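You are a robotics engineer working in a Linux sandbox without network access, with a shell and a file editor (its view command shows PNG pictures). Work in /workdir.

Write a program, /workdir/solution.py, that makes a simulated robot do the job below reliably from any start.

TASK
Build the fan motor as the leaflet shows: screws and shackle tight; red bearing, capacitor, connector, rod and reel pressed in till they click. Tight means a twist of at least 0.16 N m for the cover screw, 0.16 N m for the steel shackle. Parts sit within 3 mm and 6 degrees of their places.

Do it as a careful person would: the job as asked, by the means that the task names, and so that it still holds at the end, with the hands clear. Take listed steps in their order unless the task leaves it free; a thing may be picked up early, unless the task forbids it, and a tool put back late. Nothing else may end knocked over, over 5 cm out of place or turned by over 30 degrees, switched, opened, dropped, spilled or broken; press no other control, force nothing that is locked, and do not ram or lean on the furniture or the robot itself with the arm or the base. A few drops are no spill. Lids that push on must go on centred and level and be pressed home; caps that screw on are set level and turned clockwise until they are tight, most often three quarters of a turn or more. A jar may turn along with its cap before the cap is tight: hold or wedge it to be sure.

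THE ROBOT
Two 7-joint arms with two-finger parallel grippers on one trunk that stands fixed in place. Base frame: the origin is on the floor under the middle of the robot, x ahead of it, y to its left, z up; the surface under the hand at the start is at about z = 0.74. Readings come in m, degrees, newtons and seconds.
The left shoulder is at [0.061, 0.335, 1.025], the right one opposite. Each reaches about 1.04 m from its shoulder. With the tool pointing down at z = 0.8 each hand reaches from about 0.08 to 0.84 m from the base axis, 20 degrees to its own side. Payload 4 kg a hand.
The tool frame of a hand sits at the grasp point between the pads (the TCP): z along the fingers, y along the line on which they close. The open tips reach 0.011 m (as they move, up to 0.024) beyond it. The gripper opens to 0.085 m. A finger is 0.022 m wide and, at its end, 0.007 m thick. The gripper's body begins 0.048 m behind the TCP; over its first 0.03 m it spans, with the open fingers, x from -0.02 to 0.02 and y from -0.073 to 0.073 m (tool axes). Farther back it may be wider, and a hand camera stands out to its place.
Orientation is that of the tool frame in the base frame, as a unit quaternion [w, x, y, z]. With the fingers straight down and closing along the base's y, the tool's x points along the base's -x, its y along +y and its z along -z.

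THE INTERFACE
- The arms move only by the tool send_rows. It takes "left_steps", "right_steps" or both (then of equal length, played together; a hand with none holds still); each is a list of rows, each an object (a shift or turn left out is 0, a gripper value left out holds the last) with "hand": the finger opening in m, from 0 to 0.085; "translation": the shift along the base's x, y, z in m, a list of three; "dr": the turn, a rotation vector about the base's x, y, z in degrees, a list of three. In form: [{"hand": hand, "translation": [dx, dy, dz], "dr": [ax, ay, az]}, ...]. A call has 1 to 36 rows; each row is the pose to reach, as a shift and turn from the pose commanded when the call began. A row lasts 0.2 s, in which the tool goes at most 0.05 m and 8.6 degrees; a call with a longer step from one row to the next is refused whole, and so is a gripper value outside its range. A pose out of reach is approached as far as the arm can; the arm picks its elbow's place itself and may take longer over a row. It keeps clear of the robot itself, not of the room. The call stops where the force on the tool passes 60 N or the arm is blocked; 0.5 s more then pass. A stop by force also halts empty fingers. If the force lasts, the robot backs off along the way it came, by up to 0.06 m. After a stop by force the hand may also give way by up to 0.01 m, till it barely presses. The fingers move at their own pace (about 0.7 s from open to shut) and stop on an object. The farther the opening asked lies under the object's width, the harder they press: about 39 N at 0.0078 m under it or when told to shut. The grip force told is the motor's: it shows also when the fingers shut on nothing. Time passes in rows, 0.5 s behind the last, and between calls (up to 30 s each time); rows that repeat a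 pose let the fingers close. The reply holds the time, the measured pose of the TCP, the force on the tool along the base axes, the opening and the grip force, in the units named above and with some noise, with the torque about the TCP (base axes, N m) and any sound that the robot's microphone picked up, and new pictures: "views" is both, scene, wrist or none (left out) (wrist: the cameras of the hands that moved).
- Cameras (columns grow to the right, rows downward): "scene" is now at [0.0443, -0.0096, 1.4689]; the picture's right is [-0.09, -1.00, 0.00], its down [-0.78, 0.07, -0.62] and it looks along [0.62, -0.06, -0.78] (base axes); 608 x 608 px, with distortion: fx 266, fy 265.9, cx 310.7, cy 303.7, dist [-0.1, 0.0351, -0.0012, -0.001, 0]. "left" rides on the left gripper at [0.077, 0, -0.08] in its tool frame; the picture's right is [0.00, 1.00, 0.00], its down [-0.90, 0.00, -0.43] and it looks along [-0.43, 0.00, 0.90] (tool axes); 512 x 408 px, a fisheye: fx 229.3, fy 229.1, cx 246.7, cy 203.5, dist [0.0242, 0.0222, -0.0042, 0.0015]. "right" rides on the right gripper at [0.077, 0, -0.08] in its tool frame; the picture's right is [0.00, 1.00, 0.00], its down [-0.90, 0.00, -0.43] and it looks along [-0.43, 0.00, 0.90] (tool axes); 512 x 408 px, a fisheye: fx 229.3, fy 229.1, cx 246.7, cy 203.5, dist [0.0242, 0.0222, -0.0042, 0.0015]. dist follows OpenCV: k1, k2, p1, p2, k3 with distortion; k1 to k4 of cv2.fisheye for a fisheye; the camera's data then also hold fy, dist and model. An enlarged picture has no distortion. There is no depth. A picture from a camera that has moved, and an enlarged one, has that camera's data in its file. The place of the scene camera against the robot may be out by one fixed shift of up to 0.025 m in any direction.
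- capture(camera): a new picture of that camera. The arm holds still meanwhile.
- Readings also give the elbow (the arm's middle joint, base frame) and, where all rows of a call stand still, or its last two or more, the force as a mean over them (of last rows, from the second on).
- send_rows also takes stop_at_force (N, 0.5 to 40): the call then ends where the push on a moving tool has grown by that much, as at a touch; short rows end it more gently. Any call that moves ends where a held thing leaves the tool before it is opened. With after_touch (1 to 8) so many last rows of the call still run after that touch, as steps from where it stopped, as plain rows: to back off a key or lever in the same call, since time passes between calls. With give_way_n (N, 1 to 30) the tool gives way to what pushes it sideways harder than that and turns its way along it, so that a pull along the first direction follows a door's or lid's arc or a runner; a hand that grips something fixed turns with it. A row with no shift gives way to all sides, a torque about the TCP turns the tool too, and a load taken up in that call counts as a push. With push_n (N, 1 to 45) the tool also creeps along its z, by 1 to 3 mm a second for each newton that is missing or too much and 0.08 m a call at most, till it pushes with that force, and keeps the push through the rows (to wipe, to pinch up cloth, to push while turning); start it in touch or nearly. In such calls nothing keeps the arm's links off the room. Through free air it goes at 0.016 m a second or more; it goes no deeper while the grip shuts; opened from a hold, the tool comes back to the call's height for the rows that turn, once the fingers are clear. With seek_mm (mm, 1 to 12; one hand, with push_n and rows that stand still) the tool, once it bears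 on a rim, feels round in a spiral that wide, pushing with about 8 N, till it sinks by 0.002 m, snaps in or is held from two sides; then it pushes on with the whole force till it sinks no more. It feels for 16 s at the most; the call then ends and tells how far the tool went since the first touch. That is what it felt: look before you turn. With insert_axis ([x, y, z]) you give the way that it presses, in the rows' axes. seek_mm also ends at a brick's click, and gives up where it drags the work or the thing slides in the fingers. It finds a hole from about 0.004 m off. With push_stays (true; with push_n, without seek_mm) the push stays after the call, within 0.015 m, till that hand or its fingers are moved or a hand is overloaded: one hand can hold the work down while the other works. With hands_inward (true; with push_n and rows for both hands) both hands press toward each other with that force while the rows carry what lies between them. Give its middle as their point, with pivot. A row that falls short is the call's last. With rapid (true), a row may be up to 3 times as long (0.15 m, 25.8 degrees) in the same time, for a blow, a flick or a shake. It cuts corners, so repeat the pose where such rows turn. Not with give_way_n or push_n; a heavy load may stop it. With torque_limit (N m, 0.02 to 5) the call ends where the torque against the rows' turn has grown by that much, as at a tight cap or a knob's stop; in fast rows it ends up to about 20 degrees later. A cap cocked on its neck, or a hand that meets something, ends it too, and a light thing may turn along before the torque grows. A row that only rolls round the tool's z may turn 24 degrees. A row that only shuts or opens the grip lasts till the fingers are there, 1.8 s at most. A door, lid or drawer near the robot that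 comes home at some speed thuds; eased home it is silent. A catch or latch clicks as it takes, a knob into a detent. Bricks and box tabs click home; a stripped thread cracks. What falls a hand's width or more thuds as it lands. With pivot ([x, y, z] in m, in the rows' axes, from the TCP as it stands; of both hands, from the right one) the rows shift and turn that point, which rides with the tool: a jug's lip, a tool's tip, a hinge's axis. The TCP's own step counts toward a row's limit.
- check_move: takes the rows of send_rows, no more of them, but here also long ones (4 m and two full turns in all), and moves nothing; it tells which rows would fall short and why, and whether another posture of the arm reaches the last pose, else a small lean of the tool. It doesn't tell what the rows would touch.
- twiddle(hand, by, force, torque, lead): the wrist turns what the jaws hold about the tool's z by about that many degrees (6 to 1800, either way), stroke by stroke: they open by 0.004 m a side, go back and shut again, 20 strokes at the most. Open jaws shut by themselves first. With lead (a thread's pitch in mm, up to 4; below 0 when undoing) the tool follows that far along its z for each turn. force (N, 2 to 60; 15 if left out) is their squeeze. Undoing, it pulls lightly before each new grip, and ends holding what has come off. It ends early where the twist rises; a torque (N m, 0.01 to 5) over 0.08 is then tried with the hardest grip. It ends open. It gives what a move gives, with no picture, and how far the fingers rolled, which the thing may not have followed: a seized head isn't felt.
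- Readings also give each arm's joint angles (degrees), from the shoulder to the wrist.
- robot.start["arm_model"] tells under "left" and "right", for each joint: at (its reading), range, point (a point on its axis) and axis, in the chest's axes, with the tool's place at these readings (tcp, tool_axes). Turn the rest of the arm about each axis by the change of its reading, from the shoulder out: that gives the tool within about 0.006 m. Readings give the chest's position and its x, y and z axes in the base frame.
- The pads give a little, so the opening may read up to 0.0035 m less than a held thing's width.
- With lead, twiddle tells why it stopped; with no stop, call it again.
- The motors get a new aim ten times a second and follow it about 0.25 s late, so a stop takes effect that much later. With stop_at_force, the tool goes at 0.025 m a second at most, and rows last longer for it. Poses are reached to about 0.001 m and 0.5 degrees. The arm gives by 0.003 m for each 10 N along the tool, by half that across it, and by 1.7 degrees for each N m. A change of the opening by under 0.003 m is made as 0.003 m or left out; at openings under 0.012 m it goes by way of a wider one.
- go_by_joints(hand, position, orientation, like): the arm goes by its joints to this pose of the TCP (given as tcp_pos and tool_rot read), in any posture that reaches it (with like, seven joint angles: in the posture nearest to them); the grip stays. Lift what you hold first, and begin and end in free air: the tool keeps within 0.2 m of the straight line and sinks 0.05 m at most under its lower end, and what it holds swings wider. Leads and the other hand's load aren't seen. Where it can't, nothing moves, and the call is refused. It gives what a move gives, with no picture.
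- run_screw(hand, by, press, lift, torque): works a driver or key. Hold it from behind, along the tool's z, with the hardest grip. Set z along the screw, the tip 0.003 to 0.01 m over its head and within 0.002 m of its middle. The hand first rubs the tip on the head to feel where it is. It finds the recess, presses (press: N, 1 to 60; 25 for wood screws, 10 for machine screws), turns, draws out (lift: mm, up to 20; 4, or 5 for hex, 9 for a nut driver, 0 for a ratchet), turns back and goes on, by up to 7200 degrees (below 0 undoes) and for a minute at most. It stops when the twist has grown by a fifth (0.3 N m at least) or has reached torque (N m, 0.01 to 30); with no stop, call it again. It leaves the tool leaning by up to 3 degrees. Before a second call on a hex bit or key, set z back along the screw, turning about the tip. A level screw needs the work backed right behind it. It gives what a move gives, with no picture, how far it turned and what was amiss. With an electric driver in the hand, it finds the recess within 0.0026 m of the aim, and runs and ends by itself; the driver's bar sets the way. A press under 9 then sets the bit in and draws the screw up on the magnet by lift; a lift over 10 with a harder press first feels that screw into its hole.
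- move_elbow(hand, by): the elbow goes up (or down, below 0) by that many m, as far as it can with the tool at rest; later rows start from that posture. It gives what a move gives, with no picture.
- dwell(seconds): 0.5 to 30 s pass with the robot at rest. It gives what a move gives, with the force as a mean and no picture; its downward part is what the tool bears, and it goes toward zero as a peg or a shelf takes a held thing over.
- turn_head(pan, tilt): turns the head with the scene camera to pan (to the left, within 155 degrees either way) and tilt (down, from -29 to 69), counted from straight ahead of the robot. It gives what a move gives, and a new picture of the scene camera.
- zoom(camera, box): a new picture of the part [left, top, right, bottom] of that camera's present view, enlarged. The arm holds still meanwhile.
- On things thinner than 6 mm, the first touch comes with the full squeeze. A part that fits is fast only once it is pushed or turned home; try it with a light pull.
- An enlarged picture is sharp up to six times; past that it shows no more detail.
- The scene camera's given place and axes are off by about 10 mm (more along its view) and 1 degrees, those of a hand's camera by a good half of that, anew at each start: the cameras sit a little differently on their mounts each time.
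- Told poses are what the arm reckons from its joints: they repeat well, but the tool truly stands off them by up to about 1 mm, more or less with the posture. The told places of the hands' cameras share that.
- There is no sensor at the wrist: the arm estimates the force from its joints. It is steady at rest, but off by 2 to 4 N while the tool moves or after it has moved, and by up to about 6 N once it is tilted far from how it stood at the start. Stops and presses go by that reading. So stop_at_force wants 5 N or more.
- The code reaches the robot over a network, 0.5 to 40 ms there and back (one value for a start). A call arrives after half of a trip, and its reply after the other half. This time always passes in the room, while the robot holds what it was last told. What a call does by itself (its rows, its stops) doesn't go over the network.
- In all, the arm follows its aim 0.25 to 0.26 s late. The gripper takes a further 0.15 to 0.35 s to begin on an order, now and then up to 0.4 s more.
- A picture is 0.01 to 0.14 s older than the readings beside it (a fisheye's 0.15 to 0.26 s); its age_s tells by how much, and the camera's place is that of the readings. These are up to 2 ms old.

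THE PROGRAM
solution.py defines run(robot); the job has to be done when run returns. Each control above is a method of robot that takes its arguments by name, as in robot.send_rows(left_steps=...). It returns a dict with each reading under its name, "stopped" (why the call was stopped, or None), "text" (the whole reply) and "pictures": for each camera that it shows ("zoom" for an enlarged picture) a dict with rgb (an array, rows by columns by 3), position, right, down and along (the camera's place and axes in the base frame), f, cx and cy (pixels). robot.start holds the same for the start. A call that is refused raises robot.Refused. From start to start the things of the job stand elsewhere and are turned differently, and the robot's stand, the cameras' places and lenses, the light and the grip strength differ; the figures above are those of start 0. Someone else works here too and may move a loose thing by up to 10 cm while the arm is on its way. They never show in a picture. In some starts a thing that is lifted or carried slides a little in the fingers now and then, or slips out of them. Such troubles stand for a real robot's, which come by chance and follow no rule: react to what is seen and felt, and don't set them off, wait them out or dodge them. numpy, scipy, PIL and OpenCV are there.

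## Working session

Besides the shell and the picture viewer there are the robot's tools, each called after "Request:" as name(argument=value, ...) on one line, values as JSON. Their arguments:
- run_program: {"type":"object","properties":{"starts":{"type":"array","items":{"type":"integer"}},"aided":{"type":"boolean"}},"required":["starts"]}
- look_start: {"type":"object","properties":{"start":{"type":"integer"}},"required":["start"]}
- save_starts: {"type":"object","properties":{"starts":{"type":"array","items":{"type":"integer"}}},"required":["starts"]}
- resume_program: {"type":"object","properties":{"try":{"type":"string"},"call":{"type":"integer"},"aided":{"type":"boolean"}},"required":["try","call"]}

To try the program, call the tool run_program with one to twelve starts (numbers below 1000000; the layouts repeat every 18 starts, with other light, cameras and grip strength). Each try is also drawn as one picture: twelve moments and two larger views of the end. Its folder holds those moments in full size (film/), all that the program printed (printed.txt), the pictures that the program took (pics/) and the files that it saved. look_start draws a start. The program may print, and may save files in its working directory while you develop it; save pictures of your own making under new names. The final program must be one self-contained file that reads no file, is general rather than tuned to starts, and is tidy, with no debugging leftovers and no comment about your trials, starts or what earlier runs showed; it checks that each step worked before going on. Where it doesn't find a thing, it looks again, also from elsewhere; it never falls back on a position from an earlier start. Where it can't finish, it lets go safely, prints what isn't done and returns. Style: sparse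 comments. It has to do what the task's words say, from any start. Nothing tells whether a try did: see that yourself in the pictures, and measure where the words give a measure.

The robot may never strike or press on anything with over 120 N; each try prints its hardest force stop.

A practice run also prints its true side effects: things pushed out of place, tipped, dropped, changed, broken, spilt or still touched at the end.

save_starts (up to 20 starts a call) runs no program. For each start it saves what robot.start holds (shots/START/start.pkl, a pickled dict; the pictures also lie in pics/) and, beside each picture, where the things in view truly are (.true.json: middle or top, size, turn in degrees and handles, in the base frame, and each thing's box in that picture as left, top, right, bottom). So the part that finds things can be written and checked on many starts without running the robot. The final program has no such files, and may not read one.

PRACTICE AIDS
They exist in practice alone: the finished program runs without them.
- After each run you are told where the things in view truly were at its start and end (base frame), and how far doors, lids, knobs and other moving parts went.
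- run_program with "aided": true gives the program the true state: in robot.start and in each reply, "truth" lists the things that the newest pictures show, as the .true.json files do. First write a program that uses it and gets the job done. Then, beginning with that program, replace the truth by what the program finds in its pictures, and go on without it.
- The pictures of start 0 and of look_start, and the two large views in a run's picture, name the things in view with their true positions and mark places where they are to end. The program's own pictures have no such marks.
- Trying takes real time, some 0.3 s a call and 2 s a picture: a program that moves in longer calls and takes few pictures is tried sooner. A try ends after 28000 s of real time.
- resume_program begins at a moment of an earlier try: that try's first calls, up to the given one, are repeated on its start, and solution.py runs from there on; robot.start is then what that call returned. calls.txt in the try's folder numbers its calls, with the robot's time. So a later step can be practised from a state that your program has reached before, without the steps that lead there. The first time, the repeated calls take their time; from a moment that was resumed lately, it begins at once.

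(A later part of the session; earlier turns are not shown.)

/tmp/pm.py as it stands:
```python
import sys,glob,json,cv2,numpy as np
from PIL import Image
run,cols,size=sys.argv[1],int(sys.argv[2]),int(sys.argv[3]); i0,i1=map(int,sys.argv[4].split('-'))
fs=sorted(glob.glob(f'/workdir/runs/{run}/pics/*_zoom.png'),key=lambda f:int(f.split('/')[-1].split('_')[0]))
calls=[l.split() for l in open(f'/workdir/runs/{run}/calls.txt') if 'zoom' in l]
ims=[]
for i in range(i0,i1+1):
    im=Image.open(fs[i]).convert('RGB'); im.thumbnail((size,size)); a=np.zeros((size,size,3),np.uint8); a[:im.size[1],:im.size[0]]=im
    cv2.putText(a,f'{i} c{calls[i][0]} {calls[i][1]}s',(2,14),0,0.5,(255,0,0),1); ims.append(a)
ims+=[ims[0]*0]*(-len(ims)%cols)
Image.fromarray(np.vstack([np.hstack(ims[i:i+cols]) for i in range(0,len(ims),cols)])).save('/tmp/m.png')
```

Request:
run_program(starts=[140,141,142,143,144,145,146,147,148,149,150,151])

```text
start 140: the program ran to its end; ended at 2514 s after 1469 calls; force stops 0; side effects: none; picture: runs/048_start140/film.png
truly, at the start (base frame, m): rotor ring middle [0.446, 0.395, 0.759], turned 81.0 degrees; copper stator middle [0.604, 0.19, 0.802], turned -90.0 degrees; brass spacer middle [0.678, 0.048, 0.756], turned -42.0 degrees; blue bearing middle [0.351, 0.198, 0.753], turned 81.0 degrees; top motor cover middle [0.572, -0.265, 0.769], turned -90.0 degrees; white bracket middle [0.483, 0.177, 0.762], turned 96.0 degrees; brown canopy middle [0.688, 0.375, 0.787], turned 161.0 degrees; red bearing middle [0.634, 0.075, 0.757], turned -90.0 degrees; cover screw middle [0.444, -0.2, 0.76], turned -90.0 degrees; cover screw middle [0.542, -0.393, 0.748], turned -120.0 degrees; yellow capacitor middle [0.593, -0.068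, 0.76], turned 29.0 degrees; green connector middle [0.659, -0.021, 0.758], turned -3.0 degrees; short down rod middle [0.634, -0.115, 0.821], turned -90.0 degrees; steel shackle middle [0.443, -0.358, 0.766], turned -7.0 degrees; rubber reel middle [0.444, -0.29, 0.769], turned -90.0 degrees; lower motor cover middle [0.476, 0.01, 0.766], turned -90.0 degrees
truly, at the end (base frame, m): rotor ring middle [0.485, 0.011, 0.781], turned 78.0 degrees; copper stator middle [0.484, 0.012, 0.804], turned -89.0 degrees; brass spacer middle [0.485, 0.012, 0.796], turned -39.0 degrees; blue bearing middle [0.485, 0.012, 0.805], turned 62.0 degrees; top motor cover middle [0.478, 0.012, 0.798], turned -92.0 degrees; white bracket middle [0.485, 0.012, 0.82], turned -88.0 degrees; brown canopy middle [0.485, 0.011, 0.855], turned 146.0 degrees; red bearing middle [0.485, 0.011, 0.761], turned -101.0 degrees; cover screw middle [0.525, -0.064, 0.781], turned -13.0 degrees; yellow capacitor middle [0.486, -0.013, 0.834], turned -88.0 degrees; green connector middle [0.484, 0.036, 0.83], turned -89.0 degrees; short down rod middle [0.484, 0.012, 0.9], turned -91.0 degrees; steel shackle middle [0.484, 0.012, 0.981], turned 92.0 degrees; rubber reel middle [0.484, 0.012, 0.996], turned -89.0 degrees; cross screwdriver middle [0.388, -0.264, 0.767], turned -89.0 degrees
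fitting the shackle: the right arm stopped: stopped in row 3 (right hand): the held thing left the tool; the commanded pose is now the measured one
fitting the shackle: the left arm stopped: stopped in row 7 (left hand): the held thing left the tool; the commanded pose is now the measured one
The fan motor is built.

start 141: the program ran to its end; ended at 2269 s after 1291 calls; force stops 0; side effects: none; picture: runs/048_start141/film.png
truly, at the start (base frame, m): rotor ring middle [0.504, 0.41, 0.759], turned -90.0 degrees; copper stator middle [0.654, 0.29, 0.802], turned -90.0 degrees; brass spacer middle [0.716, -0.055, 0.756], turned -3.0 degrees; blue bearing middle [0.721, 0.154, 0.757], turned -147.0 degrees; top motor cover middle [0.622, -0.165, 0.769], turned -90.0 degrees; white bracket middle [0.484, 0.26, 0.763], turned -90.0 degrees; brown canopy middle [0.663, 0.484, 0.791], turned -176.0 degrees; red bearing middle [0.653, 0.192, 0.757], turned 115.0 degrees; cover screw middle [0.641, 0.033, 0.756], turned 83.0 degrees; cover screw middle [0.494, -0.1, 0.76], turned -90.0 degrees; cover screw middle [0.494, -0.135, 0.76], turned -90.0 degrees; yellow capacitor middle [0.721, 0.041, 0.76], turned 1.0 degrees; green connector middle [0.594, -0.011, 0.758], turned -160.0 degrees; short down rod middle [0.684, -0.015, 0.821], turned -90.0 degrees; steel shackle middle [0.494, -0.245, 0.777], turned -90.0 degrees; rubber reel middle [0.494, -0.19, 0.769], turned -90.0 degrees
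truly, at the end (base frame, m): rotor ring middle [0.535, 0.108, 0.781], turned -92.0 degrees; copper stator middle [0.535, 0.109, 0.804], turned -91.0 degrees; blue bearing middle [0.536, 0.109, 0.805], turned -151.0 degrees; top motor cover middle [0.528, 0.108, 0.798], turned -91.0 degrees; white bracket middle [0.535, 0.109, 0.82], turned -91.0 degrees; brown canopy middle [0.535, 0.109, 0.855], turned 167.0 degrees; red bearing middle [0.535, 0.108, 0.761], turned 116.0 degrees; cover screw middle [0.579, 0.181, 0.781], turned -128.0 degrees; cover screw middle [0.576, 0.034, 0.781], turned 162.0 degrees; cover screw middle [0.45, 0.11, 0.781], turned 12.0 degrees; yellow capacitor middle [0.535, 0.083, 0.834], turned 90.0 degrees; green connector middle [0.536, 0.133, 0.83], turned 89.0 degrees; short down rod middle [0.535, 0.109, 0.9], turned -92.0 degrees; steel shackle middle [0.535, 0.109, 0.981], turned -92.0 degrees; rubber reel middle [0.535, 0.109, 0.996], turned -89.0 degrees; cross screwdriver middle [0.441, -0.166, 0.767], turned -90.0 degrees
The fan motor is built.

start 142: the program ran to its end; ended at 2356 s after 1385 calls; force stops 0; side effects: none; picture: runs/048_start142/film.png
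truly, at the start (base frame, m): rotor ring middle [0.554, 0.26, 0.759], turned -90.0 degrees; copper stator middle [0.704, 0.14, 0.802], turned -90.0 degrees; brass spacer middle [0.778, 0.023, 0.756], turned 94.0 degrees; blue bearing middle [0.702, -0.048, 0.757], turned -136.0 degrees; top motor cover middle [0.672, -0.315, 0.769], turned -90.0 degrees; white bracket middle [0.534, 0.11, 0.763], turned -90.0 degrees; brown canopy middle [0.716, 0.348, 0.791], turned 116.0 degrees; red bearing middle [0.734, 0.025, 0.757], turned -90.0 degrees; cover screw middle [0.464, -0.07, 0.756], turned 102.0 degrees; yellow capacitor middle [0.561, -0.179, 0.76], turned 24.0 degrees; green connector middle [0.678, -0.193, 0.758], turned 105.0 degrees; short down rod middle [0.734, -0.165, 0.821], turned -90.0 degrees; steel shackle middle [0.544, -0.395, 0.777], turned -90.0 degrees; rubber reel middle [0.544, -0.34, 0.769], turned -90.0 degrees; cross screwdriver middle [0.487, -0.315, 0.767], turned -90.0 degrees; lower motor cover middle [0.577, -0.04, 0.766], turned -90.0 degrees
truly, at the end (base frame, m): rotor ring middle [0.584, -0.04, 0.781], turned -92.0 degrees; copper stator middle [0.584, -0.041, 0.804], turned -105.0 degrees; brass spacer middle [0.584, -0.041, 0.796], turned 64.0 degrees; blue bearing middle [0.584, -0.041, 0.805], turned -152.0 degrees; top motor cover middle [0.577, -0.041, 0.798], turned -93.0 degrees; white bracket middle [0.584, -0.04, 0.82], turned -101.0 degrees; brown canopy middle [0.584, -0.04, 0.855], turned 91.0 degrees; red bearing middle [0.585, -0.041, 0.761], turned -92.0 degrees; cover screw middle [0.631, 0.03, 0.781], turned -138.0 degrees; cover screw middle [0.623, -0.117, 0.781], turned 41.0 degrees; yellow capacitor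 middle [0.58, -0.065, 0.834], turned -100.0 degrees; green connector middle [0.589, -0.016, 0.83], turned -101.0 degrees; short down rod middle [0.584, -0.041, 0.9], turned -105.0 degrees; steel shackle middle [0.584, -0.041, 0.981], turned -101.0 degrees; rubber reel middle [0.584, -0.041, 0.996], turned -101.0 degrees; cross screwdriver middle [0.489, -0.318, 0.767], turned -89.0 degrees
fitting the spacer: the left arm stopped: stopped in row 3 (left hand): the held thing left the tool; the commanded pose is now the measured one
fitting the canopy: the canopy is no longer where it was
The fan motor is built.

start 143: the program ran to its end; ended at 2239 s after 1340 calls; force stops 0; side effects: none; picture: runs/048_start143/film.png
truly, at the start (base frame, m): rotor ring middle [0.451, 0.248, 0.759], turned -91.0 degrees; copper stator middle [0.604, 0.09, 0.802], turned -90.0 degrees; brass spacer middle [0.411, -0.231, 0.756], turned 16.0 degrees; blue bearing middle [0.602, -0.104, 0.757], turned 108.0 degrees; top motor cover middle [0.572, -0.365, 0.769], turned -90.0 degrees; white bracket middle [0.477, 0.1, 0.762], turned -106.0 degrees; brown canopy middle [0.639, 0.253, 0.791], turned -88.0 degrees; red bearing middle [0.634, -0.025, 0.757], turned -90.0 degrees; cover screw middle [0.444, -0.335, 0.76], turned -90.0 degrees; yellow capacitor middle [0.53, -0.227, 0.76], turned 26.0 degrees; green connector middle [0.351, -0.003, 0.754], turned -180.0 degrees; short down rod middle [0.634, -0.215, 0.821], turned -90.0 degrees; steel shackle middle [0.444, -0.445, 0.777], turned -90.0 degrees; rubber reel middle [0.444, -0.39, 0.769], turned -90.0 degrees; lower motor cover middle [0.477, -0.09, 0.766], turned -90.0 degrees; cross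 screwdriver middle [0.387, -0.365, 0.767], turned -90.0 degrees
truly, at the end (base frame, m): rotor ring middle [0.485, -0.09, 0.781], turned -85.0 degrees; copper stator middle [0.485, -0.09, 0.804], turned -94.0 degrees; brass spacer middle [0.485, -0.09, 0.796], turned 8.0 degrees; blue bearing middle [0.485, -0.09, 0.805], turned 113.0 degrees; top motor cover middle [0.478, -0.09, 0.798], turned -91.0 degrees; white bracket middle [0.485, -0.09, 0.82], turned -97.0 degrees; brown canopy middle [0.484, -0.09, 0.855], turned -93.0 degrees; red bearing middle [0.485, -0.09, 0.761], turned -95.0 degrees; cover screw middle [0.525, -0.165, 0.781], turned 116.0 degrees; cover screw middle [0.529, -0.017, 0.781], turned 141.0 degrees; yellow capacitor middle [0.482, -0.115, 0.834], turned 83.0 degrees; green connector middle [0.488, -0.066, 0.83], turned -97.0 degrees; short down rod middle [0.485, -0.09, 0.9], turned -74.0 degrees; steel shackle middle [0.485, -0.09, 0.981], turned -97.0 degrees; rubber reel middle [0.485, -0.09, 0.996], turned -99.0 degrees; cross screwdriver middle [0.389, -0.367, 0.767], turned -88.0 degrees
fitting the screw 3: the fingers did not close on the screw 3
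tightening the screws: the left arm stopped: stopped in row 4 (left hand): the held thing left the tool; the commanded pose is now the measured one
fitting the rod: the right arm stopped: stopped in row 4 (right hand): the held thing left the tool; the commanded pose is now the measured one
The fan motor is built.

start 144: the program ran to its end; ended at 2628 s after 1553 calls; force stops 0; side effects: none; picture: runs/048_start144/film.png
truly, at the start (base frame, m): rotor ring middle [0.413, 0.305, 0.758], turned 176.0 degrees; copper stator middle [0.554, 0.09, 0.802], turned -90.0 degrees; brass spacer middle [0.501, -0.206, 0.756], turned -141.0 degrees; blue bearing middle [0.6, -0.09, 0.757], turned 28.0 degrees; top motor cover middle [0.522, -0.365, 0.769], turned -90.0 degrees; white bracket middle [0.384, 0.06, 0.763], turned -90.0 degrees; brown canopy middle [0.6, 0.229, 0.791], turned 13.0 degrees; red bearing middle [0.584, -0.025, 0.757], turned -90.0 degrees; cover screw middle [0.416, -0.443, 0.755], turned -64.0 degrees; cover screw middle [0.417, -0.5, 0.743], turned 8.0 degrees; yellow capacitor middle [0.55, -0.121, 0.76], turned 25.0 degrees; green connector middle [0.325, -0.217, 0.758], turned 89.0 degrees; short down rod middle [0.584, -0.215, 0.821], turned -90.0 degrees; steel shackle middle [0.47, -0.511, 0.755], turned 175.0 degrees; rubber reel middle [0.394, -0.39, 0.769], turned -90.0 degrees; cross screwdriver middle [0.337, -0.365, 0.767], turned -90.0 degrees
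truly, at the end (base frame, m): rotor ring middle [0.435, -0.089, 0.781], turned -170.0 degrees; copper stator middle [0.435, -0.089, 0.804], turned -98.0 degrees; brass spacer middle [0.436, -0.089, 0.796], turned -143.0 degrees; blue bearing middle [0.435, -0.089, 0.805], turned 24.0 degrees; top motor cover middle [0.428, -0.089, 0.798], turned -92.0 degrees; white bracket middle [0.436, -0.088, 0.82], turned -97.0 degrees; brown canopy middle [0.436, -0.089, 0.855], turned 7.0 degrees; red bearing middle [0.435, -0.089, 0.761], turned -94.0 degrees; cover screw middle [0.475, -0.164, 0.781], turned 75.0 degrees; cover screw middle [0.35, -0.086, 0.781], turned -143.0 degrees; yellow capacitor middle [0.433, -0.114, 0.834], turned -97.0 degrees; green connector middle [0.439, -0.064, 0.83], turned -95.0 degrees; short down rod middle [0.435, -0.089, 0.9], turned -93.0 degrees; steel shackle middle [0.435, -0.089, 0.981], turned 85.0 degrees; rubber reel middle [0.435, -0.089, 0.996], turned -95.0 degrees; cross screwdriver middle [0.34, -0.366, 0.767], turned -91.0 degrees
The fan motor is built.

start 145: the program ran to its end; ended at 2707 s after 1669 calls; force stops 0; side effects: none; picture: runs/048_start145/film.png
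truly, at the start (base frame, m): rotor ring middle [0.317, 0.451, 0.759], turned 123.0 degrees; copper stator middle [0.504, 0.29, 0.802], turned -90.0 degrees; brass spacer middle [0.251, 0.086, 0.75], turned 5.0 degrees; blue bearing middle [0.498, 0.121, 0.757], turned 4.0 degrees; top motor cover middle [0.472, -0.165, 0.769], turned -90.0 degrees; white bracket middle [0.334, 0.26, 0.763], turned -90.0 degrees; brown canopy middle [0.514, 0.435, 0.791], turned -90.0 degrees; red bearing middle [0.412, 0.292, 0.757], turned 178.0 degrees; cover screw middle [0.272, 0.128, 0.755], turned -105.0 degrees; cover screw middle [0.344, -0.1, 0.76], turned -90.0 degrees; cover screw middle [0.479, -0.274, 0.755], turned -88.0 degrees; yellow capacitor middle [0.319, -0.298, 0.748], turned 91.0 degrees; green connector middle [0.441, -0.016, 0.758], turned -179.0 degrees; short down rod middle [0.534, -0.015, 0.821], turned -90.0 degrees; steel shackle middle [0.344, -0.245, 0.777], turned -90.0 degrees; rubber reel middle [0.386, -0.338, 0.757], turned -2.0 degrees
truly, at the end (base frame, m): rotor ring middle [0.385, 0.112, 0.781], turned 64.0 degrees; copper stator middle [0.385, 0.112, 0.804], turned -95.0 degrees; brass spacer middle [0.385, 0.112, 0.796], turned 4.0 degrees; blue bearing middle [0.385, 0.113, 0.805], turned -8.0 degrees; top motor cover middle [0.377, 0.113, 0.798], turned -89.0 degrees; white bracket middle [0.385, 0.112, 0.82], turned -90.0 degrees; brown canopy middle [0.385, 0.111, 0.855], turned -113.0 degrees; red bearing middle [0.385, 0.112, 0.761], turned 175.0 degrees; cover screw middle [0.3, 0.11, 0.781], turned -164.0 degrees; cover screw middle [0.429, 0.039, 0.781], turned 176.0 degrees; cover screw middle [0.426, 0.186, 0.781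], turned -149.0 degrees; yellow capacitor middle [0.384, 0.087, 0.834], turned -91.0 degrees; green connector middle [0.385, 0.137, 0.83], turned 88.0 degrees; short down rod middle [0.385, 0.112, 0.9], turned -79.0 degrees; steel shackle middle [0.385, 0.112, 0.981], turned -93.0 degrees; rubber reel middle [0.385, 0.112, 0.996], turned -91.0 degrees
fitting the ring: the left arm stopped: stopped in row 5 (left hand): the held thing left the tool; the commanded pose is now the measured one
fitting the screw 2: the screw 2 is no longer where it was
fitting the screw 3: the screw 3 does not go into its place
fitting the rod: the right arm stopped: stopped in row 4 (right hand): the held thing left the tool; the commanded pose is now the measured one
fitting the rod: the right arm stopped: stopped in row 3 (right hand): the held thing left the tool; the commanded pose is now the measured one
The fan motor is built.

start 146: the program ran to its end; ended at 2458 s after 1544 calls; force stops 0; side effects: none; picture: runs/048_start146/film.png
truly, at the start (base frame, m): rotor ring middle [0.402, 0.412, 0.759], turned -92.0 degrees; copper stator middle [0.554, 0.24, 0.802], turned -90.0 degrees; brass spacer middle [0.581, 0.033, 0.756], turned 170.0 degrees; blue bearing middle [0.516, -0.062, 0.757], turned -59.0 degrees; top motor cover middle [0.522, -0.215, 0.769], turned -90.0 degrees; white bracket middle [0.384, 0.21, 0.763], turned -90.0 degrees; brown canopy middle [0.571, 0.406, 0.791], turned 26.0 degrees; red bearing middle [0.584, 0.125, 0.757], turned -90.0 degrees; cover screw middle [0.316, 0.048, 0.756], turned 126.0 degrees; cover screw middle [0.418, -0.174, 0.756], turned 77.0 degrees; cover screw middle [0.496, -0.323, 0.756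], turned -144.0 degrees; yellow capacitor middle [0.659, -0.025, 0.753], turned 4.0 degrees; green connector middle [0.386, -0.092, 0.758], turned 78.0 degrees; short down rod middle [0.584, -0.065, 0.821], turned -90.0 degrees; steel shackle middle [0.394, -0.295, 0.777], turned -90.0 degrees; rubber reel middle [0.394, -0.24, 0.769], turned -90.0 degrees
truly, at the end (base frame, m): rotor ring middle [0.435, 0.061, 0.781], turned -122.0 degrees; copper stator middle [0.435, 0.061, 0.805], turned -93.0 degrees; brass spacer middle [0.435, 0.061, 0.796], turned -175.0 degrees; blue bearing middle [0.436, 0.061, 0.805], turned -64.0 degrees; top motor cover middle [0.428, 0.062, 0.798], turned -90.0 degrees; white bracket middle [0.391, 0.212, 0.764], turned -106.0 degrees; brown canopy middle [0.571, 0.406, 0.791], turned 26.0 degrees; red bearing middle [0.435, 0.062, 0.761], turned -108.0 degrees; cover screw middle [0.35, 0.062, 0.782], turned -2.0 degrees; cover screw middle [0.478, 0.135, 0.781], turned -120.0 degrees; cover screw middle [0.477, -0.012, 0.781], turned 104.0 degrees; yellow capacitor middle [0.659, -0.025, 0.753], turned 4.0 degrees; green connector middle [0.454, 0.301, 0.761], turned -29.0 degrees; short down rod middle [0.576, -0.277, 0.821], turned -86.0 degrees; steel shackle middle [0.581, -0.147, 0.777], turned -90.0 degrees; rubber reel middle [0.394, -0.24, 0.769], turned -90.0 degrees
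fitting the screw 1: the fingers did not close on the screw 1
tightening the screws: the screwdriver is not where it was in the fingers
tightening the screws: the fingers did not close on the driver
tightening the screws: the fingers did not close on the bracket
tightening the screws: the driver is no longer where it was
tightening the screws: the fingers cannot get at the driver
laying the screwdriver back: the screwdriver needs another grip
laying the screwdriver back: the screwdriver needs another grip
laying the screwdriver back: the screwdriver needs another grip
laying the screwdriver back: the screwdriver needs another grip
laying the screwdriver back: the screwdriver needs another grip
laying the screwdriver back: the screwdriver needs another grip
laying the screwdriver back: the screwdriver needs another grip
Giving up: laying the screwdriver back did not succeed. Not fitted: bracket, connector, capacitor, rod, canopy, shackle, reel. Not tight: screw 3.

start 147: the program ran to its end; ended at 2347 s after 1324 calls; force stops 0; side effects: none; picture: runs/048_start147/film.png
truly, at the start (base frame, m): rotor ring middle [0.404, 0.21, 0.759], turned -90.0 degrees; copper stator middle [0.554, 0.09, 0.802], turned -90.0 degrees; brass spacer middle [0.414, -0.231, 0.756], turned -7.0 degrees; blue bearing middle [0.584, -0.09, 0.757], turned -90.0 degrees; top motor cover middle [0.522, -0.365, 0.769], turned -90.0 degrees; white bracket middle [0.384, 0.06, 0.763], turned -90.0 degrees; brown canopy middle [0.567, 0.315, 0.789], turned 169.0 degrees; red bearing middle [0.584, -0.025, 0.757], turned -90.0 degrees; cover screw middle [0.614, -0.13, 0.755], turned 41.0 degrees; cover screw middle [0.394, -0.3, 0.76], turned -90.0 degrees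; cover screw middle [0.519, -0.491, 0.743], turned -170.0 degrees; yellow capacitor middle [0.487, -0.233, 0.76], turned 24.0 degrees; green connector middle [0.299, -0.178, 0.754], turned -180.0 degrees; short down rod middle [0.584, -0.215, 0.821], turned -90.0 degrees; steel shackle middle [0.394, -0.445, 0.777], turned -90.0 degrees; rubber reel middle [0.394, -0.39, 0.769], turned -90.0 degrees
truly, at the end (base frame, m): rotor ring middle [0.435, -0.09, 0.781], turned -109.0 degrees; copper stator middle [0.435, -0.089, 0.804], turned -98.0 degrees; brass spacer middle [0.436, -0.088, 0.796], turned -15.0 degrees; blue bearing middle [0.435, -0.089, 0.805], turned -98.0 degrees; top motor cover middle [0.428, -0.089, 0.798], turned -91.0 degrees; white bracket middle [0.435, -0.088, 0.82], turned -98.0 degrees; brown canopy middle [0.435, -0.089, 0.855], turned 163.0 degrees; red bearing middle [0.435, -0.089, 0.761], turned -97.0 degrees; cover screw middle [0.476, -0.164, 0.781], turned 89.0 degrees; cover screw middle [0.479, -0.016, 0.781], turned 101.0 degrees; cover screw middle [0.35, -0.087, 0.781], turned -99.0 degrees; yellow capacitor middle [0.432, -0.113, 0.834], turned 82.0 degrees; green connector middle [0.439, -0.064, 0.83], turned -98.0 degrees; short down rod middle [0.435, -0.089, 0.9], turned -95.0 degrees; steel shackle middle [0.435, -0.089, 0.981], turned -96.0 degrees; rubber reel middle [0.435, -0.089, 0.996], turned -98.0 degrees
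The fan motor is built.

start 148: the program ran to its end; ended at 2587 s after 1532 calls; force stops 0; side effects: none; picture: runs/048_start148/film.png
truly, at the start (base frame, m): rotor ring middle [0.313, 0.253, 0.759], turned 78.0 degrees; copper stator middle [0.504, 0.09, 0.802], turned -90.0 degrees; brass spacer middle [0.602, -0.19, 0.744], turned -54.0 degrees; blue bearing middle [0.496, -0.168, 0.757], turned 15.0 degrees; top motor cover middle [0.472, -0.365, 0.769], turned -90.0 degrees; white bracket middle [0.334, 0.06, 0.763], turned -90.0 degrees; brown canopy middle [0.532, 0.228, 0.791], turned -177.0 degrees; red bearing middle [0.534, -0.025, 0.757], turned -90.0 degrees; cover screw middle [0.252, -0.234, 0.748], turned -175.0 degrees; cover screw middle [0.352, -0.367, 0.755], turned -156.0 degrees; cover screw middle [0.313, -0.498, 0.743], turned -33.0 degrees; yellow capacitor middle [0.491, -0.102, 0.76], turned 32.0 degrees; green connector middle [0.261, -0.155, 0.758], turned 180.0 degrees; short down rod middle [0.534, -0.215, 0.821], turned -90.0 degrees; steel shackle middle [0.344, -0.445, 0.777], turned -90.0 degrees; rubber reel middle [0.418, -0.539, 0.757], turned -178.0 degrees
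truly, at the end (base frame, m): rotor ring middle [0.386, -0.088, 0.781], turned 75.0 degrees; copper stator middle [0.385, -0.088, 0.804], turned -96.0 degrees; brass spacer middle [0.385, -0.088, 0.796], turned -105.0 degrees; blue bearing middle [0.385, -0.088, 0.805], turned 8.0 degrees; top motor cover middle [0.377, -0.088, 0.798], turned -90.0 degrees; white bracket middle [0.385, -0.087, 0.82], turned -93.0 degrees; brown canopy middle [0.385, -0.089, 0.855], turned 164.0 degrees; red bearing middle [0.385, -0.088, 0.761], turned -92.0 degrees; cover screw middle [0.428, -0.162, 0.781], turned 120.0 degrees; cover screw middle [0.428, -0.014, 0.781], turned -134.0 degrees; cover screw middle [0.3, -0.088, 0.781], turned -131.0 degrees; yellow capacitor middle [0.383, -0.113, 0.834], turned 88.0 degrees; green connector middle [0.386, -0.063, 0.83], turned -93.0 degrees; short down rod middle [0.385, -0.088, 0.9], turned -94.0 degrees; steel shackle middle [0.385, -0.088, 0.981], turned -94.0 degrees; rubber reel middle [0.385, -0.088, 0.996], turned -96.0 degrees
fitting the screw 3: the fingers did not close on the screw 3
fitting the screw 3: the fingers did not close on the screw 3
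The fan motor is built.

start 149: the program ran to its end; ended at 2188 s after 1304 calls; force stops 0; side effects: none; picture: runs/048_start149/film.png
truly, at the start (base frame, m): rotor ring middle [0.452, 0.385, 0.759], turned 18.0 degrees; copper stator middle [0.604, 0.19, 0.802], turned -90.0 degrees; brass spacer middle [0.705, -0.123, 0.744], turned -83.0 degrees; blue bearing middle [0.446, -0.109, 0.757], turned -82.0 degrees; top motor cover middle [0.572, -0.265, 0.769], turned -90.0 degrees; white bracket middle [0.439, 0.167, 0.763], turned 92.0 degrees; brown canopy middle [0.674, 0.409, 0.786], turned 76.0 degrees; red bearing middle [0.476, 0.249, 0.757], turned 101.0 degrees; cover screw middle [0.443, -0.335, 0.755], turned 104.0 degrees; yellow capacitor middle [0.627, 0.005, 0.76], turned 32.0 degrees; green connector middle [0.341, 0.033, 0.749], turned -169.0 degrees; short down rod middle [0.634, -0.115, 0.821], turned -90.0 degrees; steel shackle middle [0.528, -0.413, 0.755], turned 173.0 degrees; rubber reel middle [0.444, -0.29, 0.769], turned -90.0 degrees; cross screwdriver middle [0.387, -0.265, 0.767], turned -90.0 degrees; lower motor cover middle [0.476, 0.01, 0.766], turned -90.0 degrees
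truly, at the end (base frame, m): rotor ring middle [0.485, 0.01, 0.781], turned 12.0 degrees; copper stator middle [0.484, 0.01, 0.804], turned -93.0 degrees; blue bearing middle [0.484, 0.01, 0.805], turned -86.0 degrees; top motor cover middle [0.477, 0.01, 0.798], turned -92.0 degrees; white bracket middle [0.484, 0.01, 0.82], turned -98.0 degrees; brown canopy middle [0.484, 0.01, 0.855], turned 57.0 degrees; red bearing middle [0.484, 0.01, 0.761], turned 97.0 degrees; cover screw middle [0.524, -0.065, 0.781], turned 80.0 degrees; yellow capacitor middle [0.481, -0.015, 0.834], turned 82.0 degrees; green connector middle [0.488, 0.035, 0.83], turned 81.0 degrees; short down rod middle [0.484, 0.01, 0.9], turned -87.0 degrees; steel shackle middle [0.484, 0.01, 0.981], turned -89.0 degrees; rubber reel middle [0.484, 0.01, 0.996], turned -90.0 degrees; cross screwdriver middle [0.387, -0.268, 0.767], turned -90.0 degrees
fitting the blue bearing: the right arm stopped: stopped in row 4 (right hand): the held thing left the tool; the commanded pose is now the measured one
The fan motor is built.

start 150: the program ran to its end; ended at 2190 s after 1315 calls; force stops 0; side effects: none; picture: runs/048_start150/film.png
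truly, at the start (base frame, m): rotor ring middle [0.423, 0.22, 0.759], turned 17.0 degrees; copper stator middle [0.604, 0.09, 0.802], turned -90.0 degrees; brass spacer middle [0.591, -0.186, 0.756], turned -87.0 degrees; blue bearing middle [0.67, -0.142, 0.757], turned -67.0 degrees; top motor cover middle [0.572, -0.365, 0.769], turned -90.0 degrees; white bracket middle [0.434, 0.06, 0.763], turned -90.0 degrees; brown canopy middle [0.66, 0.314, 0.786], turned -11.0 degrees; red bearing middle [0.634, -0.025, 0.757], turned -90.0 degrees; cover screw middle [0.351, -0.145, 0.743], turned -78.0 degrees; cover screw middle [0.444, -0.3, 0.76], turned -90.0 degrees; cover screw middle [0.444, -0.335, 0.76], turned -90.0 degrees; yellow capacitor middle [0.345, -0.075, 0.748], turned 107.0 degrees; green connector middle [0.337, 0.006, 0.749], turned -167.0 degrees; short down rod middle [0.634, -0.215, 0.821], turned -90.0 degrees; steel shackle middle [0.449, -0.464, 0.766], turned -40.0 degrees; rubber reel middle [0.444, -0.39, 0.769], turned -90.0 degrees
truly, at the end (base frame, m): rotor ring middle [0.485, -0.089, 0.781], turned -15.0 degrees; copper stator middle [0.485, -0.089, 0.804], turned -93.0 degrees; brass spacer middle [0.485, -0.088, 0.796], turned -94.0 degrees; blue bearing middle [0.485, -0.088, 0.805], turned -64.0 degrees; top motor cover middle [0.478, -0.088, 0.798], turned -91.0 degrees; white bracket middle [0.485, -0.088, 0.82], turned -92.0 degrees; brown canopy middle [0.484, -0.089, 0.855], turned -5.0 degrees; red bearing middle [0.485, -0.089, 0.761], turned -88.0 degrees; cover screw middle [0.526, -0.163, 0.781], turned 86.0 degrees; cover screw middle [0.4, -0.087, 0.781], turned 42.0 degrees; cover screw middle [0.529,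 -0.016, 0.781], turned 125.0 degrees; yellow capacitor middle [0.484, -0.114, 0.834], turned -94.0 degrees; green connector middle [0.486, -0.064, 0.83], turned 88.0 degrees; short down rod middle [0.485, -0.089, 0.9], turned -90.0 degrees; steel shackle middle [0.485, -0.089, 0.981], turned -93.0 degrees; rubber reel middle [0.485, -0.089, 0.996], turned -94.0 degrees
fitting the canopy: the canopy is no longer where it was
The fan motor is built.

start 151: the program ran to its end; ended at 2194 s after 1306 calls; force stops 0; side effects: none; picture: runs/048_start151/film.png
truly, at the start (base frame, m): rotor ring middle [0.392, 0.387, 0.759], turned -5.0 degrees; copper stator middle [0.573, 0.193, 0.802], turned 167.0 degrees; brass spacer middle [0.422, -0.148, 0.756], turned -164.0 degrees; blue bearing middle [0.531, -0.133, 0.757], turned 17.0 degrees; top motor cover middle [0.522, -0.265, 0.769], turned -90.0 degrees; white bracket middle [0.384, 0.16, 0.763], turned -90.0 degrees; brown canopy middle [0.564, 0.335, 0.791], turned -90.0 degrees; red bearing middle [0.584, 0.075, 0.757], turned -90.0 degrees; cover screw middle [0.296, -0.36, 0.743], turned 157.0 degrees; cover screw middle [0.394, -0.2, 0.76], turned -90.0 degrees; cover screw middle [0.394, -0.235, 0.76], turned -90.0 degrees; yellow capacitor middle [0.38, -0.127, 0.76], turned 25.0 degrees; green connector middle [0.297, -0.08, 0.753], turned 163.0 degrees; short down rod middle [0.584, -0.115, 0.821], turned -90.0 degrees; steel shackle middle [0.394, -0.345, 0.777], turned -90.0 degrees; rubber reel middle [0.394, -0.29, 0.769], turned -90.0 degrees
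truly, at the end (base frame, m): rotor ring middle [0.435, 0.012, 0.781], turned -53.0 degrees; copper stator middle [0.435, 0.012, 0.804], turned 166.0 degrees; brass spacer middle [0.435, 0.012, 0.796], turned -169.0 degrees; blue bearing middle [0.435, 0.012, 0.805], turned 44.0 degrees; top motor cover middle [0.428, 0.012, 0.798], turned -91.0 degrees; white bracket middle [0.435, 0.012, 0.82], turned -93.0 degrees; brown canopy middle [0.434, 0.012, 0.855], turned -93.0 degrees; red bearing middle [0.435, 0.012, 0.761], turned -91.0 degrees; cover screw middle [0.476, -0.063, 0.781], turned 74.0 degrees; cover screw middle [0.35, 0.014, 0.781], turned 72.0 degrees; cover screw middle [0.479, 0.084, 0.781], turned -163.0 degrees; yellow capacitor middle [0.434, -0.013, 0.834], turned 88.0 degrees; green connector middle [0.436, 0.037, 0.83], turned 87.0 degrees; short down rod middle [0.435, 0.012, 0.9], turned -95.0 degrees; steel shackle middle [0.435, 0.012, 0.981], turned 87.0 degrees; rubber reel middle [0.435, 0.012, 0.996], turned -95.0 degrees
The fan motor is built.
```

```bash
cd /workdir; grep -c zoom runs/048_start146/calls.txt; tail -1 runs/048_start146/calls.txt | cut -c1-200; grep zoom runs/048_start146/calls.txt | awk '{printf "%d:%s ", NR-1, $2}' | cut -c1200-4200
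```

```text
370
1544 2458.2 s send_rows
9.4 133:719.4 134:721.5 135:721.5 136:723.8 137:723.9 138:726.4 139:726.4 140:728.7 141:728.7 142:730.6 143:730.6 144:732.9 145:732.9 146:734.8 147:734.8 148:737.1 149:737.1 150:769.5 151:771.5 152:779.2 153:791.1 154:798.9 155:811.5 156:828.2 157:830.2 158:842.7 159:850.2 160:858.5 161:869.6 162:870.1 163:880.0 164:880.3 165:880.4 166:908.8 167:911.6 168:917.2 169:919.2 170:932.8 171:944.6 172:952.3 173:956.6 174:969.3 175:971.3 176:985.8 177:993.4 178:996.8 179:1004.3 180:1004.7 181:1010.4 182:1010.7 183:1010.8 184:1028.1 185:1030.8 186:1036.1 187:1038.1 188:1050.7 189:1060.6 190:1078.1 191:1079.8 192:1099.1 193:1099.3 194:1104.5 195:1105.5 196:1106.1 197:1300.6 198:1300.8 199:1305.9 200:1307.1 201:1307.6 202:1425.0 203:1425.2 204:1429.9 205:1431.1 206:1431.9 207:1547.8 208:1548.0 209:1552.8 210:1553.9 211:1554.4 212:1668.7 213:1668.9 214:1675.9 215:1677.9 216:1683.2 217:1683.2 218:1697.5 219:1699.5 220:1713.7 221:1730.2 222:1732.2 223:1745.3 224:1747.3 225:1757.1 226:1775.8 227:1777.8 228:1789.4 229:1795.7 230:1797.7 231:1802.9 232:1802.9 233:1809.4 234:1811.4 235:1817.3 236:1819.3 237:1823.7 238:1823.7 239:1826.6 240:1828.7 241:1837.5 242:1837.5 243:1839.6 244:1839.7 245:1842.0 246:1842.0 247:1844.3 248:1844.4 249:1846.7 250:1846.7 251:1848.8 252:1848.9 253:1851.6 254:1851.6 255:1853.7 256:1853.8 257:1856.1 258:1856.1 259:1862.2 260:1862.3 261:1864.4 262:1864.4 263:1866.8 264:1866.8 265:1869.3 266:1869.3 267:1871.7 268:1871.7 269:1873.8 270:1873.8 271:1876.2 272:1876.2 273:1878.3 274:1878.3 275:1880.7 276:1880.7 277:1917.2 278:1919.3 279:1924.8 280:1926.8 281:1932.0 282:1934.1 283:1943.8 284:1945.8 285:1953.5 286:1955.5 287:1958.7 288:1960.7 289:1967.2 290:1979.2 291:1983.6 292:1999.5 293:2001.6 294:2006.6 295:2008.6 296:2018.2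 297:2020.2 298:2028.6 299:2031.4 300:2035.9 301:2037.7 302:2043.9 303:2051.7 304:2055.9 305:2069.7 306:2071.7 307:2076.4 308:2078.4 309:2092.1 310:2094.1 311:2105.1 312:2107.1 313:2111.3 314:2113.4 315:2117.8 316:2130.4 317:2134.9 318:2149.4 319:2151.4 320:2156.4 321:2158.4 322:2169.6 323:2171.6 324:2181.2 325:2183.2 326:2192.3 327:2194.3 328:2199.1 329:2211.4 330:2215.8 331:2229.4 332:2231.4 333:2236.6 334:2238.6 335:2248.1 336:2250.1 337:2258.4 338:2260.4 339:2264.4 340:2266.4 341:2280.7 342:2293.4 343:2304.4 344:2316.0 345:2318.1 346:2322.8 347:2324.8 348:2334.8 349:2336.8 350:2344.6 351:2346.6 352:2350.2 353:2352.0 354:2357.2 355:2369.3 356:2373.2 357:2387.4 358:2389.4 359:2395.3 360:2397.3 361:2406.6 362:2408.6 363:2417.1 364:2419.1 365:2423.0 366:2425.0 367:2430.8 368:2443.0 369:2446.8 
```

View /workdir/runs/048_start146/film.png

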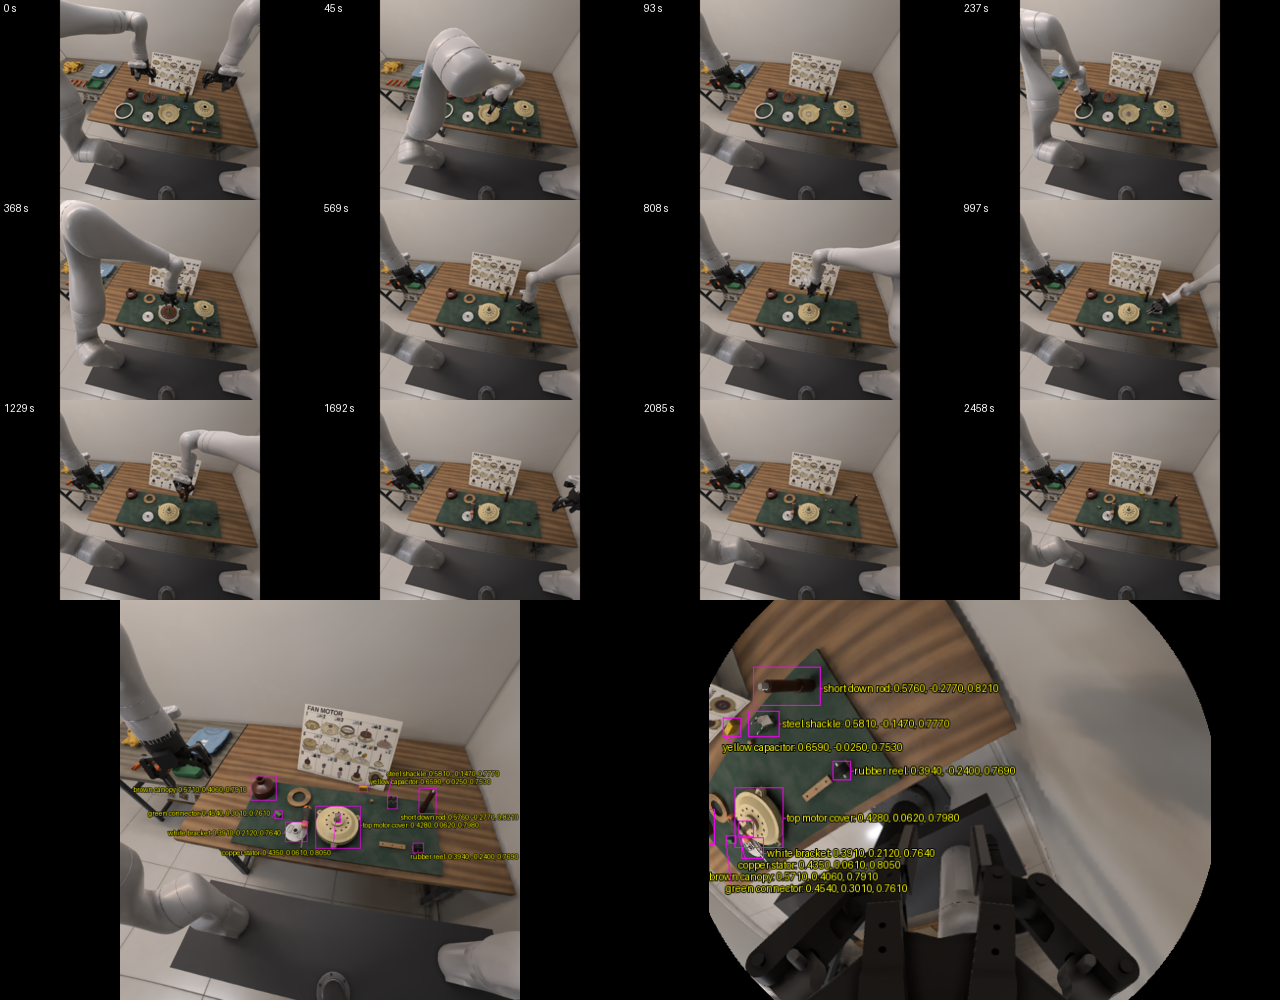

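```bash
cd /workdir; python3 /tmp/pm.py 048_start146 6 280 207-240; sed -n '/^ *[0-9]* 16[4-9][0-9]\./p' runs/048_start146/calls.txt | cut -c1-60 | tail -32 | tr '\n' ';'
```

```text
955 1644.3 s send_rows;956 1652.0 s send_rows;957 1653.3 s send_rows;958 1660.5 s send_rows;959 1661.6 s send_rows;960 1664.9 s send_rows;961 1666.0 s move_elbow;962 1668.7 s send_rows;963 1668.7 s zoom;964 1668.9 s zoom;965 1670.4 s send_rows;966 1671.6 s send_rows;967 1672.7 s send_rows;968 1672.9 s check_move;969 1675.9 s send_rows;970 1675.9 s zoom;971 1677.9 s send_rows;972 1677.9 s zoom;973 1681.4 s check_move;974 1683.2 s send_rows;975 1683.2 s zoom;976 1683.2 s zoom;977 1691.7 s send_rows;978 1693.8 s send_rows;979 1694.1 s check_move;980 1697.5 s send_rows;981 1697.5 s zoom;982 1699.5 s send_rows;983 1699.5 s zoom;
```

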